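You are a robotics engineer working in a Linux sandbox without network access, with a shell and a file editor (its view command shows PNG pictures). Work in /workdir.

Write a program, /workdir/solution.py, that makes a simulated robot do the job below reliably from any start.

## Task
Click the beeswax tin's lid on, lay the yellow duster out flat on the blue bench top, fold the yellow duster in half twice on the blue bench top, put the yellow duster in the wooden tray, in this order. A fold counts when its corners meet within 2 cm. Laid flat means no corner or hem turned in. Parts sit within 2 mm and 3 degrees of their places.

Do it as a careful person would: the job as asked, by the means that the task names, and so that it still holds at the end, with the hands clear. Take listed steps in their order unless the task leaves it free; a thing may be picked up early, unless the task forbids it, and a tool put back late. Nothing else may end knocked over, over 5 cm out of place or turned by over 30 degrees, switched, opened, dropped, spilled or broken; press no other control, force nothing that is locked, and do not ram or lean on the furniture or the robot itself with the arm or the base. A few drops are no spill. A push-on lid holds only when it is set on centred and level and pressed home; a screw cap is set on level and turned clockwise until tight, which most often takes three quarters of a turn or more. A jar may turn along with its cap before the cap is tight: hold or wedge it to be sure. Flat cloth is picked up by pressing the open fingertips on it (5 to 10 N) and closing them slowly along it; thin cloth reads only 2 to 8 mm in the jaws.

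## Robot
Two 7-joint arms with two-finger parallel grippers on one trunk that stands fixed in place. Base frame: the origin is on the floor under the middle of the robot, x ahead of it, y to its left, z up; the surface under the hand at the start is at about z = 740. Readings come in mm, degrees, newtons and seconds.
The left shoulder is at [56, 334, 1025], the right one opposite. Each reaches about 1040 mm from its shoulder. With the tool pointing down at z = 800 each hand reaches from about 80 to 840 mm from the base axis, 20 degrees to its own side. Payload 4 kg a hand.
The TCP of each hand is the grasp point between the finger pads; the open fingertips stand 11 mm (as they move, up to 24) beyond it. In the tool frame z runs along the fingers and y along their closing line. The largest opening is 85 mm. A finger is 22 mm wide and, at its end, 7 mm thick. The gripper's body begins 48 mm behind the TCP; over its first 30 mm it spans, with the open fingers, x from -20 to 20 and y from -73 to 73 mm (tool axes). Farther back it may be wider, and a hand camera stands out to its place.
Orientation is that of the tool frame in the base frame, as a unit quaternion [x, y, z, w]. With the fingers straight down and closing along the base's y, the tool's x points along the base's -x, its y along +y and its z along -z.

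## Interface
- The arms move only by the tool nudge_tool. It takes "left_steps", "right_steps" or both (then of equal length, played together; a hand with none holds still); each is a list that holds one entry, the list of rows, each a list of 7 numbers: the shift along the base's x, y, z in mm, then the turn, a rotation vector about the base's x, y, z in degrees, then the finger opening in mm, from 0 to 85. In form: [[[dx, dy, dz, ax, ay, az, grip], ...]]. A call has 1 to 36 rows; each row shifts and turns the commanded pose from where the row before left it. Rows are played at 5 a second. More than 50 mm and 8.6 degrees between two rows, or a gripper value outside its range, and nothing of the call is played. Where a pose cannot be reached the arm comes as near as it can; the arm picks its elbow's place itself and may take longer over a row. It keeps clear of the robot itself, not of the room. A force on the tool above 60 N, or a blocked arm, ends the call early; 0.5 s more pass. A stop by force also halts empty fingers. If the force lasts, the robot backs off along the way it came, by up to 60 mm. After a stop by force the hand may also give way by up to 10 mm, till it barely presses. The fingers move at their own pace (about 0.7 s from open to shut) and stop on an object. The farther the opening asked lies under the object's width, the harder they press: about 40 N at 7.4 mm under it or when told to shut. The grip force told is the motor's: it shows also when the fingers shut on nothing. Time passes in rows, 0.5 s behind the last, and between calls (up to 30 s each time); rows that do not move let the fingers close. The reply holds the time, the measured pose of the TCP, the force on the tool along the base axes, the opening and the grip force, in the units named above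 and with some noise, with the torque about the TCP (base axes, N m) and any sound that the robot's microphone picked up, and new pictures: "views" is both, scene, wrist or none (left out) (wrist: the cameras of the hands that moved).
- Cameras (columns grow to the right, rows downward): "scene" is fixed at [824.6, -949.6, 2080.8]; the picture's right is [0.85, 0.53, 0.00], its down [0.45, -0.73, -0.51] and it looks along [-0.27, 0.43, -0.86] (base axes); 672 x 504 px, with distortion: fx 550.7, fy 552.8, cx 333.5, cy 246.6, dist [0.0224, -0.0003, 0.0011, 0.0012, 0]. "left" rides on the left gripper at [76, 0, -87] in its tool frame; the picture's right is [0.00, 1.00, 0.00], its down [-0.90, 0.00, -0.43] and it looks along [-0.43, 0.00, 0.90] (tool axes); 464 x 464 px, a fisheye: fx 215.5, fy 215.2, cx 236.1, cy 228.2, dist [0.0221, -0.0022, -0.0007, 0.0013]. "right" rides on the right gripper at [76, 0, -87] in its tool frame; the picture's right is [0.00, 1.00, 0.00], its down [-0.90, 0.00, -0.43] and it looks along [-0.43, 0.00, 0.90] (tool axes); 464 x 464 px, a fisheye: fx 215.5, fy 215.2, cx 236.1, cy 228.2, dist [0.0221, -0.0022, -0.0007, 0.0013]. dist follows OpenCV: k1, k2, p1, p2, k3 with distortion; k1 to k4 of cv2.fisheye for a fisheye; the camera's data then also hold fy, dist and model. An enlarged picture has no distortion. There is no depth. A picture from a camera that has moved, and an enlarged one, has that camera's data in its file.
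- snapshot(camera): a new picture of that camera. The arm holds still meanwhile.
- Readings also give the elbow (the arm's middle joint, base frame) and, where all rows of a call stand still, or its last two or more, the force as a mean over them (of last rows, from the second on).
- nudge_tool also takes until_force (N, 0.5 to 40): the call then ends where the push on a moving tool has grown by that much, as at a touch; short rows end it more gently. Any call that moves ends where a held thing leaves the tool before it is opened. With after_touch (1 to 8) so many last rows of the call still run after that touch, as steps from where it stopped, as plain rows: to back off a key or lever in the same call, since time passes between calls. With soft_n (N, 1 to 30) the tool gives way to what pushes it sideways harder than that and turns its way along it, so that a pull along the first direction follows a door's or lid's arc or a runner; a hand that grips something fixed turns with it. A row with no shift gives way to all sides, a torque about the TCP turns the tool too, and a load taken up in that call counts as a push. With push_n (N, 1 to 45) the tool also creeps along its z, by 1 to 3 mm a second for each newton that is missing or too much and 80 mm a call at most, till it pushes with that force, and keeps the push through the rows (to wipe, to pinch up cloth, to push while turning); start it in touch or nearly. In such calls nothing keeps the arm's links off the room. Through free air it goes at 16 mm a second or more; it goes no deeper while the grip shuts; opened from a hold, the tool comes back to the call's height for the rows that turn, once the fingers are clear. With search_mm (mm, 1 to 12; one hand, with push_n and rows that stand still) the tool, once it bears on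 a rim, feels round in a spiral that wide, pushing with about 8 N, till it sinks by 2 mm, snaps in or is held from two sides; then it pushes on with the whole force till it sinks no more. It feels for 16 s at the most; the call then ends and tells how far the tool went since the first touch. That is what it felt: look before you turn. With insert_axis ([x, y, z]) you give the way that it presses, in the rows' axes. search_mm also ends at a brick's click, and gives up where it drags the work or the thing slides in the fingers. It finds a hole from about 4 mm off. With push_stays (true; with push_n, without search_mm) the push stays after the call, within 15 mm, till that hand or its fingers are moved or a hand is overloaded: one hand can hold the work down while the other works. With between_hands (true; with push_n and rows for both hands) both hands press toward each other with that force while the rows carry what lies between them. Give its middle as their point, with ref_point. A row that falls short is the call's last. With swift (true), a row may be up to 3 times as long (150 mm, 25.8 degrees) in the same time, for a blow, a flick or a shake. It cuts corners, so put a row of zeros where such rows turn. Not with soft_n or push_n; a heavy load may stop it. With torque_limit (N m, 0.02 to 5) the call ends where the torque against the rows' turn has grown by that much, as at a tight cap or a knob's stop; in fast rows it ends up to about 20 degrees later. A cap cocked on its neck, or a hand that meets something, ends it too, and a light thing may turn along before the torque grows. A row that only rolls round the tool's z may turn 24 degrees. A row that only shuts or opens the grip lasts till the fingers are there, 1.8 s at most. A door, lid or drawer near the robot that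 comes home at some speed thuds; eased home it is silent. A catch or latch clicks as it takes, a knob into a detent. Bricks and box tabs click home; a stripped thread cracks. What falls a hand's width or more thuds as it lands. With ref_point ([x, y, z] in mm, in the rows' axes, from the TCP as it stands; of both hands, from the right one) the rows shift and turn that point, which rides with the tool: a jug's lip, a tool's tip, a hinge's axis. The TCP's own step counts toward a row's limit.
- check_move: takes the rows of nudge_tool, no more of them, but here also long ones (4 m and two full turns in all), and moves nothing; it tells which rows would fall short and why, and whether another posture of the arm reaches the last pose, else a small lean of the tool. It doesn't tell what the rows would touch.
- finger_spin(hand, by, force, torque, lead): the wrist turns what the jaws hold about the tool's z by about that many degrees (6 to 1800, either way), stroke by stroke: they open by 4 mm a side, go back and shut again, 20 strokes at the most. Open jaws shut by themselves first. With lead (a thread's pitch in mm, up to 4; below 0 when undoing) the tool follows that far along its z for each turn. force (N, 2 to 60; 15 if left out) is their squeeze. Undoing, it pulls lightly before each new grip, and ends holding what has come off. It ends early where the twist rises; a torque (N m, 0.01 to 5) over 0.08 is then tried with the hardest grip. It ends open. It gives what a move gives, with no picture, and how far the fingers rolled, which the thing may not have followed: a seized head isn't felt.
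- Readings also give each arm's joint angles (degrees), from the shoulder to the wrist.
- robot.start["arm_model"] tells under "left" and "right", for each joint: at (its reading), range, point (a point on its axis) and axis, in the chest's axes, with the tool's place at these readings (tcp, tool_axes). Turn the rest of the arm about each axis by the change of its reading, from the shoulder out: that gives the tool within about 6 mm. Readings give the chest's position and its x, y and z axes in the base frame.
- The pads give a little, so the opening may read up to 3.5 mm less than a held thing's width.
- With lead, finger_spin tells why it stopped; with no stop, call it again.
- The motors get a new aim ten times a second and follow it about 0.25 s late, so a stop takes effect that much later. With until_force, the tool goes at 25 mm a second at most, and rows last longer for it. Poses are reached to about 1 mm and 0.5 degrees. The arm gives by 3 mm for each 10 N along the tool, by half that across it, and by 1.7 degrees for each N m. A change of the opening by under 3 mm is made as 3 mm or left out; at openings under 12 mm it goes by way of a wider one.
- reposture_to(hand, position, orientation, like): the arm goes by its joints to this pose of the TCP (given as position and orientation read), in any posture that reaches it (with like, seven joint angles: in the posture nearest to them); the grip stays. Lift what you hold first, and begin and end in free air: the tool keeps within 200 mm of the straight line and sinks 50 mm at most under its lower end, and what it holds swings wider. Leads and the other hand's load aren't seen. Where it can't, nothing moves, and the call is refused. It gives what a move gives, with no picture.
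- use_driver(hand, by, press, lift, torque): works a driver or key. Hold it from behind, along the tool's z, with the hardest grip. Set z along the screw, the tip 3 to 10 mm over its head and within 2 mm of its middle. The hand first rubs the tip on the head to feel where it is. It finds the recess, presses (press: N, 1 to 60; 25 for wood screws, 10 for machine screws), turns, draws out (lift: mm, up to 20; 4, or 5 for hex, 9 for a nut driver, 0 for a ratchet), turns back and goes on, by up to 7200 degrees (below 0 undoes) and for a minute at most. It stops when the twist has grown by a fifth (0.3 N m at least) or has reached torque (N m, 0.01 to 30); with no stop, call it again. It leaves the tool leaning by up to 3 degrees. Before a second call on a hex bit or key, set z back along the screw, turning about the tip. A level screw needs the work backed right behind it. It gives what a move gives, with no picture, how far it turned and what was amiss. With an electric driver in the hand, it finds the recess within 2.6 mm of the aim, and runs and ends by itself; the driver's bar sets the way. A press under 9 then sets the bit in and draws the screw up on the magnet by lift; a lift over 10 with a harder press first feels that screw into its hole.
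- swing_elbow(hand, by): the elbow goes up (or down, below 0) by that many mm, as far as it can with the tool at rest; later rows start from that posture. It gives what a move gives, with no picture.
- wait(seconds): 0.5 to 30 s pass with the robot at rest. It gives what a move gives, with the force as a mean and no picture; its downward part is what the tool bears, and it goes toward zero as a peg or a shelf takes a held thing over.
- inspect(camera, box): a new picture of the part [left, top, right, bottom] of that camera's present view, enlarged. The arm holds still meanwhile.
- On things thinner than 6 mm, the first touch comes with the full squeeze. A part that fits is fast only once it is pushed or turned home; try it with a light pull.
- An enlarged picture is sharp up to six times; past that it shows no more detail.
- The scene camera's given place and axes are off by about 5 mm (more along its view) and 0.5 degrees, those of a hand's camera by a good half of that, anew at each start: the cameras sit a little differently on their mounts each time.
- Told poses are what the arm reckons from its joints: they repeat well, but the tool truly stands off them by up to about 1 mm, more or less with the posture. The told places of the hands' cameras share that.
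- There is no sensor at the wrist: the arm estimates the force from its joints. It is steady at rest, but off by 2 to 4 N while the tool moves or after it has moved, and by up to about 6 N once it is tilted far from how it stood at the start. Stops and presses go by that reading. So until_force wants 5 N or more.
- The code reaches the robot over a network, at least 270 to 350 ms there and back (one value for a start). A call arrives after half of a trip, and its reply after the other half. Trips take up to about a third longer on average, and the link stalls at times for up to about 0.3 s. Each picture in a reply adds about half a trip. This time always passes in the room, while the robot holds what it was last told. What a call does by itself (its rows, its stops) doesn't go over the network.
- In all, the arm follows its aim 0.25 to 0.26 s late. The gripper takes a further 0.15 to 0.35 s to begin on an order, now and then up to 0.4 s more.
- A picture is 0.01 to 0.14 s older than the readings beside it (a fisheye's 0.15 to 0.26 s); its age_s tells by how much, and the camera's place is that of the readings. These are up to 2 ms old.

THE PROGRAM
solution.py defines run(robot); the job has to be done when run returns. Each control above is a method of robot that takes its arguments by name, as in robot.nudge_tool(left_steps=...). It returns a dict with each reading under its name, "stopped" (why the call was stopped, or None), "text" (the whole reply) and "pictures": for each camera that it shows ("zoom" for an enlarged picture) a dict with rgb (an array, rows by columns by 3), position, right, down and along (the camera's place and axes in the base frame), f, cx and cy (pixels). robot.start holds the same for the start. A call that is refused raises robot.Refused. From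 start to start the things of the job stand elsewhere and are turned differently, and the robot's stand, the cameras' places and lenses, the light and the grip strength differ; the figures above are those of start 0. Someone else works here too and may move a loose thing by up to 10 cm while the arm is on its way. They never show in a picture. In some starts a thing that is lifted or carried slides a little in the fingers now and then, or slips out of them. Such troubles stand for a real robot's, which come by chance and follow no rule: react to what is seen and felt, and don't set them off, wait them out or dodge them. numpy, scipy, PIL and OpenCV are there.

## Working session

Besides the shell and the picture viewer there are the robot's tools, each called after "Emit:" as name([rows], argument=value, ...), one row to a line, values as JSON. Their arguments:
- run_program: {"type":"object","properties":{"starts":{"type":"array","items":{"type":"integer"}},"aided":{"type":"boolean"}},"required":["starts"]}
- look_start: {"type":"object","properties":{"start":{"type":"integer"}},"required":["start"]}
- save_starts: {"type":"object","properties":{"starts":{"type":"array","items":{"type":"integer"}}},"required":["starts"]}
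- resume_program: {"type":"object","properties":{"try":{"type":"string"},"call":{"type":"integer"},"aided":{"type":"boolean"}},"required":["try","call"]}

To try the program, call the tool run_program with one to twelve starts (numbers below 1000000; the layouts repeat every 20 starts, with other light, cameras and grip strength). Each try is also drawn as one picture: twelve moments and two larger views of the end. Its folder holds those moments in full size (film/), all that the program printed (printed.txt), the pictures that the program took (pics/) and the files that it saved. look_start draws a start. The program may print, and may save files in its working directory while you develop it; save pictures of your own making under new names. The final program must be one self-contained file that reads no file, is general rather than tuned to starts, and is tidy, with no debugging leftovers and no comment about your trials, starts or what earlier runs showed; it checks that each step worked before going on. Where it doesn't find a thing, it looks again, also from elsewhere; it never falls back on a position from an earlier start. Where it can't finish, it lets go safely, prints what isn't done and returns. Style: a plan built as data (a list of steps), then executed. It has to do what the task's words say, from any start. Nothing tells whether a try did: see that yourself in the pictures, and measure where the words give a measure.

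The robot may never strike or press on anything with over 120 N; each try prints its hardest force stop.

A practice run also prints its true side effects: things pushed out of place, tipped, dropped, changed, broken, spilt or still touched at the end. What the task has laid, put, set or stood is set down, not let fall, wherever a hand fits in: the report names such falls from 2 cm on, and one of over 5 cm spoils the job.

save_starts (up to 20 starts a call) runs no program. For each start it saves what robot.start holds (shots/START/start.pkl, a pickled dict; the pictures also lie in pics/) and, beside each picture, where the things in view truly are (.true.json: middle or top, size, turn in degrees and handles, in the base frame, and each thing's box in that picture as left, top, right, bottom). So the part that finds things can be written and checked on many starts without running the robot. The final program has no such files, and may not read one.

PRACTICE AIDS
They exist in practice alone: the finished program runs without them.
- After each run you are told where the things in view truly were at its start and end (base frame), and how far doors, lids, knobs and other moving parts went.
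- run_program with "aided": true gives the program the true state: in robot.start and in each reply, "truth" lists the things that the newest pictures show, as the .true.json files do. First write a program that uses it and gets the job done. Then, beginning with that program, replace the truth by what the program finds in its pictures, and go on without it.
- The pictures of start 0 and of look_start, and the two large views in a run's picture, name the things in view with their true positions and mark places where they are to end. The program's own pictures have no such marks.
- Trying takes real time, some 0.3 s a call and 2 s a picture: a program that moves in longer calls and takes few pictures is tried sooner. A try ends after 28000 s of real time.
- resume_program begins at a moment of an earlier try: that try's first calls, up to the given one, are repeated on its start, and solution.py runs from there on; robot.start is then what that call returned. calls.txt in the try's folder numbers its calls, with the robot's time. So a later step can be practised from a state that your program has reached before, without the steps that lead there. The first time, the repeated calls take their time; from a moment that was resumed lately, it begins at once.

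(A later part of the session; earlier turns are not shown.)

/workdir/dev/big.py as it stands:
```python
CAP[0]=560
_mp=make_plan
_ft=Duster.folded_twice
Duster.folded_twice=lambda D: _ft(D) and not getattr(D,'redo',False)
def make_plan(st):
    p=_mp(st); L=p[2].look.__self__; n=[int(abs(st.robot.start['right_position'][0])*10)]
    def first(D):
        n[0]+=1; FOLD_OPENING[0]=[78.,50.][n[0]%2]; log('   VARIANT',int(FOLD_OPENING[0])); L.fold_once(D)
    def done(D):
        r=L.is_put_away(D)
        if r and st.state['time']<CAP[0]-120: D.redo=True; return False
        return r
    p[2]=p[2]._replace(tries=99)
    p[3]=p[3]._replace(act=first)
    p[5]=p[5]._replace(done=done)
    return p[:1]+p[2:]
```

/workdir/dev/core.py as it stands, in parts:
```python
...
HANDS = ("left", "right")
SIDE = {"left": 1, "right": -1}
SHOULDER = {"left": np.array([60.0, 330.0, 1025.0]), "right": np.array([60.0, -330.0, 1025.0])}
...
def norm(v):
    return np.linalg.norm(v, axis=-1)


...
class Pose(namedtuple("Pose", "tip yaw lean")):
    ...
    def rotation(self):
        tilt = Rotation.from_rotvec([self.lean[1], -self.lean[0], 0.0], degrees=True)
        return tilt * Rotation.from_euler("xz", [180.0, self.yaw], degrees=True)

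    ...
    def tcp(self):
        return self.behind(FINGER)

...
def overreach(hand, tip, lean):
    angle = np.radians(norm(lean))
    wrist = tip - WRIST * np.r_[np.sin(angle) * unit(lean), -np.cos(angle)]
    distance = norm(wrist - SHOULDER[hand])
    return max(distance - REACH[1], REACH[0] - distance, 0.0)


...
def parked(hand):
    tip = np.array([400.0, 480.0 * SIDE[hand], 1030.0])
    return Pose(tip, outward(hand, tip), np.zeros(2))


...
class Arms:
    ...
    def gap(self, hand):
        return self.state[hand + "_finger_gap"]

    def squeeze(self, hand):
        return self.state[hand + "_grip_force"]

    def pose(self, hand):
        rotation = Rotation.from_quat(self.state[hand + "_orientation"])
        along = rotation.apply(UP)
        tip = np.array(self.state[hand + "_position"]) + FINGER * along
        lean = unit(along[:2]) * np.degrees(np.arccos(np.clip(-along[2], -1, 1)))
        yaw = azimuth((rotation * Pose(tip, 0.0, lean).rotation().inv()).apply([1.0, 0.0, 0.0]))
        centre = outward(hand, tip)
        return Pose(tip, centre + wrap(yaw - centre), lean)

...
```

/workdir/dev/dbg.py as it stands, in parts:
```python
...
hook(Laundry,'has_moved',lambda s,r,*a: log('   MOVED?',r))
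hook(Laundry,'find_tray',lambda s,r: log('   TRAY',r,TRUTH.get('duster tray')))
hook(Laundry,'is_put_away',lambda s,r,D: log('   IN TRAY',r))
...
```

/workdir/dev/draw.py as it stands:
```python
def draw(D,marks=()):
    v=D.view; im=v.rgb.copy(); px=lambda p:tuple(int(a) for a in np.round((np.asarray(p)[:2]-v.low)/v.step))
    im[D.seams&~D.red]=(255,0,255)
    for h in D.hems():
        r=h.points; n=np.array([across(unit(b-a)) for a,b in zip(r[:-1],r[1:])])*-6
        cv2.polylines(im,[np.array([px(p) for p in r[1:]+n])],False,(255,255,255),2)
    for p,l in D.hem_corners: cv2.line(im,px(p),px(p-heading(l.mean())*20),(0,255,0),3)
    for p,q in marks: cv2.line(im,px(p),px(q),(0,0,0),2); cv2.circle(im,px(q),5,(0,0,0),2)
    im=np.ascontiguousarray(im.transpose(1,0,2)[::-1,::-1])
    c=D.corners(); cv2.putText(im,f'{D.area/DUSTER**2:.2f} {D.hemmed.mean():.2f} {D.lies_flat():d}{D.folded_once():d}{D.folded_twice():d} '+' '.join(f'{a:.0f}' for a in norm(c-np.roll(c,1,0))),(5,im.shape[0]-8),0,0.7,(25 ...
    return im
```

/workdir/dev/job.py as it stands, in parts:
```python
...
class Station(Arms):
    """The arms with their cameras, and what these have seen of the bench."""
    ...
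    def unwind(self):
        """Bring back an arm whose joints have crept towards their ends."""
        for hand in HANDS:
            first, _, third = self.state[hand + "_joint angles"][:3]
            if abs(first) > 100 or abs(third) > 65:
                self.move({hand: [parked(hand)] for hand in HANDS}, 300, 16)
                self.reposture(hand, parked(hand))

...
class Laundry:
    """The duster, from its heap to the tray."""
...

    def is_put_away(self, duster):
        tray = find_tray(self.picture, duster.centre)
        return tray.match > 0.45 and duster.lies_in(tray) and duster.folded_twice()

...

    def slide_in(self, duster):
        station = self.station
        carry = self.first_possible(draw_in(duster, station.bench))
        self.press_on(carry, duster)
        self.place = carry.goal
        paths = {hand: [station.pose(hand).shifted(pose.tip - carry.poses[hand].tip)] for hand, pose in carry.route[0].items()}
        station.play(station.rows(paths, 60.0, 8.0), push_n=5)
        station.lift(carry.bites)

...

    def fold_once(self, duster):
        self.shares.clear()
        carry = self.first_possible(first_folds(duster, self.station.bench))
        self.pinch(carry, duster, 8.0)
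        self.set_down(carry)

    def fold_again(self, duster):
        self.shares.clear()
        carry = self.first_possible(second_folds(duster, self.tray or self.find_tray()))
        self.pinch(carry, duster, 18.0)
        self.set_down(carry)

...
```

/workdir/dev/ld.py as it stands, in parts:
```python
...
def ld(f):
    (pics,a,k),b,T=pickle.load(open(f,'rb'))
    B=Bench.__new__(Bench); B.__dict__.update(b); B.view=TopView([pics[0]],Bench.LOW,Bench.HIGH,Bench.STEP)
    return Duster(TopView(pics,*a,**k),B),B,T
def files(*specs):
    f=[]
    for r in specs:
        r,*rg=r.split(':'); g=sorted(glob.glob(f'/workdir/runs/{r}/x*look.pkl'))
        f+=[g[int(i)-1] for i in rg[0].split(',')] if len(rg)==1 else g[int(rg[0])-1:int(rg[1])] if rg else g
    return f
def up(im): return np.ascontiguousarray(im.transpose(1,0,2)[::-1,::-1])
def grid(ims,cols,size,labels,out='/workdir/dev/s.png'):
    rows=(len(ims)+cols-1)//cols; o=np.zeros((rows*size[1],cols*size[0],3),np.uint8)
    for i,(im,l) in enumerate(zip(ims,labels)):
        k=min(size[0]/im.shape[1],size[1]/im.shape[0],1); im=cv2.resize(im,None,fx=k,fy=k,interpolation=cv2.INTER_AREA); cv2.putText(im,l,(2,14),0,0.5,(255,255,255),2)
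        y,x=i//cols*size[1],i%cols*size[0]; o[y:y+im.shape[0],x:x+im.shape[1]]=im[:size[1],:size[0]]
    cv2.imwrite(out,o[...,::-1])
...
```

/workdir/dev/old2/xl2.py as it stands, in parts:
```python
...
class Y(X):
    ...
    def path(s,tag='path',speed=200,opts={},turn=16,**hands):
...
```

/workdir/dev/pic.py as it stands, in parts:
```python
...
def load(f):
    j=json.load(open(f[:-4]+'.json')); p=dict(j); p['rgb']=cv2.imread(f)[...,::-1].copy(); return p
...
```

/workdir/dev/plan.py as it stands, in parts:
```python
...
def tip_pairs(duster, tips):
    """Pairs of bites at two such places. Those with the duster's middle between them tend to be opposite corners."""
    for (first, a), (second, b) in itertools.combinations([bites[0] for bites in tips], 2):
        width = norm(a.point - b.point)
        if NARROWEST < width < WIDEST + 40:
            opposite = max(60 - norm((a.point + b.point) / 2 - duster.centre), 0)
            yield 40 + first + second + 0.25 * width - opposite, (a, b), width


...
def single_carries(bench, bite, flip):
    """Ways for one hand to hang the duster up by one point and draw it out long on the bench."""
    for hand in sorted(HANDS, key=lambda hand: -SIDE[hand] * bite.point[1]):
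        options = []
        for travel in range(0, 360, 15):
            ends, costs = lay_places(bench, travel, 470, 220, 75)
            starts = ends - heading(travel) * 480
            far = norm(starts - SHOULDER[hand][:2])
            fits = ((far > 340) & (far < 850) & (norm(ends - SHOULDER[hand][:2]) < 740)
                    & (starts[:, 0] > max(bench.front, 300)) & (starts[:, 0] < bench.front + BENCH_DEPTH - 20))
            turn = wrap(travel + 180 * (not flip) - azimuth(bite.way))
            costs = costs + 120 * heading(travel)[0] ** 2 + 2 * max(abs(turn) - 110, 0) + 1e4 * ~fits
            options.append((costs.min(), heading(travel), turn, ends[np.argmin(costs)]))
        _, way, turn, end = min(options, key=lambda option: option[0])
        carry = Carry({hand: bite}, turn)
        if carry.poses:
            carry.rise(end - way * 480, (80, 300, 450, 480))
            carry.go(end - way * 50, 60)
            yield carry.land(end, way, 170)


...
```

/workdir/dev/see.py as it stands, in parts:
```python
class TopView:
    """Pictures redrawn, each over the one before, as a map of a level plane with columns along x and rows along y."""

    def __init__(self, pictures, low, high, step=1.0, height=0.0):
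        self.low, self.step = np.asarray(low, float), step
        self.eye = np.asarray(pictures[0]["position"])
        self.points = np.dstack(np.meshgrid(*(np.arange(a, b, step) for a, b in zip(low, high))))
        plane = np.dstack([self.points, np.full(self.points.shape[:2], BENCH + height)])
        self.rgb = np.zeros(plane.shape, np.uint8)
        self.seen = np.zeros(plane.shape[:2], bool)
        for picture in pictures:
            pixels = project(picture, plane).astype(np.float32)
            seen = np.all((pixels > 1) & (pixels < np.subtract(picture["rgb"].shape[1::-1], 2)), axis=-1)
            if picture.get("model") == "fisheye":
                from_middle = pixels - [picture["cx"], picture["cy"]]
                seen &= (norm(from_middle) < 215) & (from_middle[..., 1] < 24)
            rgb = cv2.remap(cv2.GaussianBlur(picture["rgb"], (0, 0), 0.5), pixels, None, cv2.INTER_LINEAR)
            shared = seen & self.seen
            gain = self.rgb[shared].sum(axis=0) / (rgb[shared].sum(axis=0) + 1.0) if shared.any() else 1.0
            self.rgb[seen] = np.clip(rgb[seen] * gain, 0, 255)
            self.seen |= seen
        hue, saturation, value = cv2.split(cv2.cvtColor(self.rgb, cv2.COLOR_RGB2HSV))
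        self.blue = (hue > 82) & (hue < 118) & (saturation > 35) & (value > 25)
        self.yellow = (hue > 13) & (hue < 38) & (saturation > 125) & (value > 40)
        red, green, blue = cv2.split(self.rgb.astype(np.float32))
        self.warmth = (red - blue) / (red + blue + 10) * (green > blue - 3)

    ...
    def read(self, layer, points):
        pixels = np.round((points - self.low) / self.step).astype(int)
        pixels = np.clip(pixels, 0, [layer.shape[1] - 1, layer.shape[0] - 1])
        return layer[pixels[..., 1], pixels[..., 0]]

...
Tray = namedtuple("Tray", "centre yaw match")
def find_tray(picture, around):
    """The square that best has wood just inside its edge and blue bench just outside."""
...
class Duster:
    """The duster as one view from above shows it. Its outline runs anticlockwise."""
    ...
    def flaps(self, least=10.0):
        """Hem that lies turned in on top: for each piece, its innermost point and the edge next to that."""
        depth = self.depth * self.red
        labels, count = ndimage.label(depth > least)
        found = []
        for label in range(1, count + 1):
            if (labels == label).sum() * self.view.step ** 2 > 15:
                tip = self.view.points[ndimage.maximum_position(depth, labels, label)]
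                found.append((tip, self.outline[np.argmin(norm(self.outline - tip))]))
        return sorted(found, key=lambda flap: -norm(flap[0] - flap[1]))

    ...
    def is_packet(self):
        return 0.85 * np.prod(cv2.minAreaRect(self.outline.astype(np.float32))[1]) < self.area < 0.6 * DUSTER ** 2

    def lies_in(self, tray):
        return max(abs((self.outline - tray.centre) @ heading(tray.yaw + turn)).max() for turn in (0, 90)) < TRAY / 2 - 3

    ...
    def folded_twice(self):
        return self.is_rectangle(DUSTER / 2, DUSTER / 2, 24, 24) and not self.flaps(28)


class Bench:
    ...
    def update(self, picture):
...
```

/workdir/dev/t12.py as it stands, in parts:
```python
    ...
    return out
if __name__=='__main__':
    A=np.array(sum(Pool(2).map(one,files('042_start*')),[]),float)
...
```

```bash
cd /workdir/dev; python3 - <<'E'
p='/workdir/dev/plan.py'; s=open(p).read()
s=s.replace('''            opposite = max(60 - norm((a.point + b.point) / 2 - duster.centre), 0)
            yield 40 + first + second + 0.25 * width - opposite, (a, b), width''','''            opposite = max(80 - norm((a.point + b.point) / 2 - duster.centre), 0) * (width / 260) ** 2
            yield 50 + first + second + 0.25 * min(width, 220) - opposite, (a, b), width''')
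open(p,'w').write(s)
E
./mk.sh core.py see.py plan.py job.py draw.py
cat > mock.py <<'E'
from ld import *
class Fake:
    class Refused(Exception): pass
    def __init__(s,pic):
        s.pic=pic; s.start={'time':0}; s.p={}; s.g={}; s.n=0
        for h in HANDS: q=parked(h); s.p[h]=[q.tcp(),q.rotation()]; s.g[h]=85
        s.start=s.rep()
    def rep(s,**k):
        r={'stopped':None,'text':'','time':s.n*.2,'pictures':{'left':s.pic,'right':s.pic,'zoom':s.pic}}
        for h in HANDS: r.update({h+'_position':s.p[h][0].copy(),h+'_orientation':s.p[h][1].as_quat(),h+'_finger_gap':max(s.g[h],2.4),h+'_grip_force':20,h+'_joint angles':[0]*7})
        return r
    def nudge_tool(s,**k):
        for h in HANDS:
            for r in k.get(h+'_steps',[[]])[0]:
                assert k.get('swift') or norm(r[:3])<=50 and norm(r[3:6])<=8.6,r
                assert not(k.get('swift') and 'push_n' in k)
                s.p[h]=[s.p[h][0]+r[:3],Rotation.from_rotvec(r[3:6],degrees=True)*s.p[h][1]]; s.g[h]=r[6]
        s.n+=len(next(v for a,v in k.items() if 'steps' in a)[0])+5
        if V: print('    ',*[f'{h} {s.p[h][0]} g{s.g[h]:.0f}' for h in HANDS],{a:v for a,v in k.items() if 'steps' not in a})
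        return s.rep()
    def check_move(s,**k):
        assert all(len(v[0])<=36 for v in k.values()); return s.rep()
    def snapshot(s,**k): return s.rep()
V=1
def go(spec,act):
    f=files(spec)[0]; D,B,T=ld(f); R=Fake(D.view._src[0][0] if hasattr(D.view,'_src') else pickle.load(open(f,'rb'))[0][0][0]); st=Station(R); st.bench=B; L=Laundry(st)
    t=T['duster tray']; L.tray=Tray(np.array(t['top'][:2]),t['yaw']+90,1); L.find_tray=lambda:L.tray; L.has_moved=lambda *a:False
    fp=L.first_possible
    def show(cs):
        c=fp(cs); L.c=c; return c
    L.first_possible=show
    print('==',spec,act,B.front,L.tray.centre); getattr(L,act)(D); print('  time',R.n*.2)
    for ps in [L.c.poses]+L.c.route: print('  ',*[f'{h} {p.tip} y{p.yaw:.0f} l{p.lean} o{overreach(h,p.tip,p.lean):.0f}' for h,p in ps.items()])
if __name__=='__main__':
    V=0
    go('042_start2:6','spread'); go('042_start1:17','spread'); go('042_start1:1','spread'); go('042_start1:17','slide_in'); go('042_start1:18','fold_once'); go('042_start1:19','fold_again'); go('042_start1:20','put_away')
E
python3 mock.py
```

```text
== 042_start2:6 spread 382.0 [ 531. -470.]
  time 31.6
   left [469.   6. 742.] y40 l[3. 3.] o0 right [646. -63. 742.] y100 l[-1.  4.] o0
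   left [ 482.   50. 1138.] y-90 l[ 20. -13.] o0 right [ 482. -230. 1138.] y90 l[23.  6.] o0
   left [ 350.   50. 1070.] y-90 l[-12.  -6.] o0 right [ 350. -230. 1070.] y90 l[-10.   3.] o0
   left [350.  50. 930.] y-90 l[-18.   0.] o0 right [ 350. -230.  930.] y90 l[-18.   0.] o0
   left [404.  50. 920.] y-90 l[-18.   0.] o0 right [ 404. -230.  920.] y90 l[-18.   0.] o0
   left [700.  50. 805.] y-90 l[ 1. -0.] o0 right [ 700. -230.  805.] y90 l[0. 0.] o0
   left [740.  50. 772.] y-90 l[ 3. -9.] o0 right [ 740. -230.  772.] y90 l[-2.  2.] o0
   left [760.  50. 754.] y-90 l[  6. -11.] o0 right [ 760. -230.  754.] y90 l[1. 3.] o0
== 042_start1:17 spread 330.0 [ 483. -326.]
  time 23.200000000000003
   left [671. 173. 740.] y-90 l[ 0. -0.] o0 right [ 678. -119.  740.] y90 l[0. 0.] o0
   left [ 795.  174. 1090.] y-90 l[26. -5.] o0 right [ 795. -114. 1090.] y90 l[28.  8.] o0
   left [ 795.  174. 1075.] y-90 l[24. -5.] o0 right [ 795. -114. 1075.] y90 l[27.  8.] o0
   left [ 600.  174. 1000.] y-90 l[0. 0.] o0 right [ 600. -114. 1000.] y90 l[0. 0.] o0
   left [375. 174. 800.] y-90 l[-18.   0.] o0 right [ 375. -114.  800.] y90 l[-18.   0.] o0
   left [315. 174. 754.] y-90 l[-18.   0.] o0 right [ 315. -114.  754.] y90 l[-18.   0.] o0
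== 042_start1:1 spread 330.0 [ 483. -326.]
  time 25.200000000000003
   right [ 520. -120.  741.] y82 l[0. 0.] o0
   right [ 498. -116.  820.] y82 l[0. 0.] o0
   right [ 496.  -64. 1040.] y75 l[2. 1.] o0
   right [ 486.  170. 1190.] y45 l[23. 27.] o0
   right [ 476.  404. 1220.] y15 l[26. 45.] o0
   right [587. -12. 800.] y15 l[0. 0.] o0
   right [595. -41. 772.] y15 l[-5. 17.] o0
   right [600. -60. 754.] y15 l[-6. 21.] o0
== 042_start1:17 slide_in 330.0 [ 483. -326.]
  time 10.8
   left [675. 165. 743.] y0 l[0. 0.] o0 right [ 682. -116.  743.] y0 l[0. 0.] o0
   left [654. 167. 743.] y0 l[0. 0.] o0 right [ 661. -118.  743.] y0 l[0. 0.] o0
== 042_start1:18 fold_once 330.0 [ 483. -326.]
  time 20.400000000000002
   left [545. 177. 735.] y-92 l[-0. -0.] o0 right [ 535. -111.  735.] y88 l[0. 0.] o0
   left [545. 177. 840.] y-92 l[0. 0.] o0 right [ 535. -111.  840.] y88 l[0. 0.] o0
   left [532. 175. 915.] y-92 l[0. 0.] o0 right [ 522. -114.  915.] y88 l[0. 0.] o0
   left [471. 162. 920.] y-91 l[0. 0.] o0 right [ 466. -127.  920.] y89 l[0. 0.] o0
   left [410. 150. 920.] y-90 l[0. 0.] o0 right [ 410. -140.  920.] y90 l[0. 0.] o0
   left [298. 150. 915.] y-90 l[-18.   0.] o0 right [ 298. -140.  915.] y90 l[-18.   0.] o0
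   left [298. 150. 795.] y-90 l[-18.   0.] o0 right [ 298. -140.  795.] y90 l[-18.   0.] o0
   left [352. 150. 788.] y-90 l[-18.   0.] o0 right [ 352. -140.  788.] y90 l[-18.   0.] o0
   left [501. 150. 772.] y-90 l[-18.  -0.] o0 right [ 501. -140.  772.] y90 l[-18.   0.] o0
   left [521. 150. 754.] y-90 l[-22.  -0.] o0 right [ 521. -140.  754.] y90 l[-22.   0.] o0
== 042_start1:19 fold_again 330.0 [ 483. -326.]
  time 19.0
   right [514.  28. 735.] y-0 l[ 0. -0.] o0
   right [514.  28. 800.] y-0 l[0. 0.] o0
   right [515.  39. 850.] y-1 l[0. 0.] o0
   right [519.  88. 890.] y-3 l[0. 0.] o0
   right [524. 137. 895.] y-5 l[0. 0.] o0
   right [517.  63. 852.] y-5 l[0. 0.] o0
   right [509. -27. 800.] y-5 l[0. 0.] o0
   right [505. -77. 772.] y-5 l[ 2. 18.] o0
   right [503. -97. 754.] y-5 l[ 2. 22.] o0
== 042_start1:20 put_away 330.0 [ 483. -326.]
  time 17.2
   right [ 464. -125.  735.] y8 l[0. 0.] o0
   right [ 456. -106.  776.] y8 l[0. 0.] o0
   right [ 497. -162.  785.] y-5 l[0. 0.] o0
   right [ 490. -241.  785.] y-5 l[0. 0.] o0
   right [ 483. -324.  777.] y-5 l[ 2. 18.] o0
   right [ 481. -344.  759.] y-5 l[ 2. 22.] o0
```

```bash
cd /workdir/dev; cat > t13.py <<'E'
from ld import *
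import json
ims=[];labs=[]
for s in (0,1,13,14):
    f=sorted(glob.glob(f'/workdir/runs/042_start{s}/pics/*_right.png'))[-1]; p=json.load(open(f[:-3]+'json')); p['rgb']=cv2.imread(f)[...,::-1].copy()
    if s==0: print(p.keys())
    _,B,T=ld(files(f'042_start{s}')[-1]); c=np.array(T['duster tray']['top'][:2])
    D=Duster(TopView([p],c-160,c+160),B); t=find_tray(p,D.centre); print(t,D.lies_in(t),D.folded_twice(),[int(norm(a-b)) for a,b in D.flaps()],D.is_packet())
    im=draw(D); m=up(np.dstack([D.mask]*3))[...,0]; im[m&~ndimage.binary_erosion(m)]=0; ims.append(cv2.resize(im,None,fx=1.4,fy=1.4)); labs.append(str(s))
grid(ims,4,(450,450),labs)
E
python3 t13.py
```

```text
dict_keys(['position', 'right', 'down', 'along', 'f', 'cx', 'cy', 'fy', 'dist', 'model', 'age_s', 'rgb'])
Tray(centre=array([ 390., -472.]), yaw=4, match=0.7984375357627869) True True [26] True
Tray(centre=array([ 481., -326.]), yaw=-4, match=0.7964844107627869) True True [] True
Tray(centre=array([ 576., -462.]), yaw=2, match=0.7581903338432312) True False [14] True
Tray(centre=array([ 518., -419.]), yaw=0, match=0.8208723068237305) True True [27, 14, 11] True
```

View /workdir/dev/s.png

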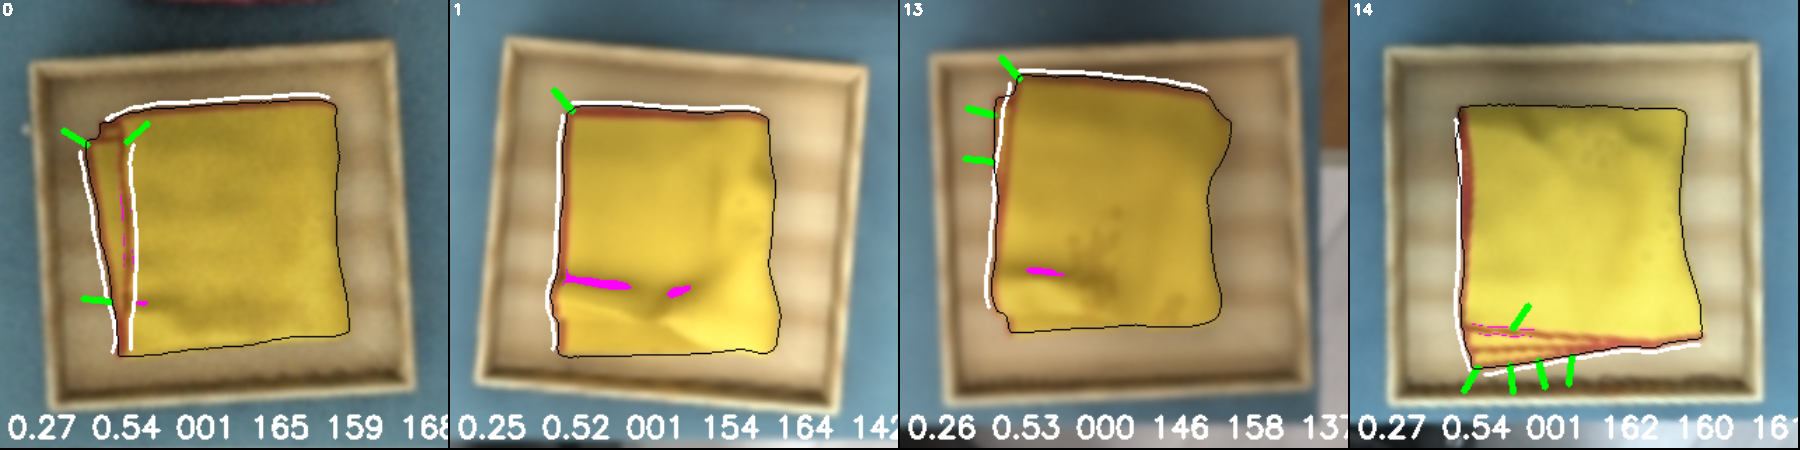

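```bash
cd /workdir/dev; python3 - <<'E'
p='/workdir/dev/plan.py'; s=open(p).read()
s=s.replace('''            fits = ((far > 340) & (far < 850) & (norm(ends - SHOULDER[hand][:2]) < 740)
''','''            fits = ((far > 340) & (far < 850) & (norm(ends - SHOULDER[hand][:2]) < 740) & (SIDE[hand] * starts[:, 1] > -220)
''')
open(p,'w').write(s)
E
./mk.sh core.py see.py plan.py job.py draw.py dbg.py big.py; python3 -c "import sys; sys.path.insert(0,'/workdir'); import os; os.chdir('/tmp'); import solution"
```

```text
(no output)
```

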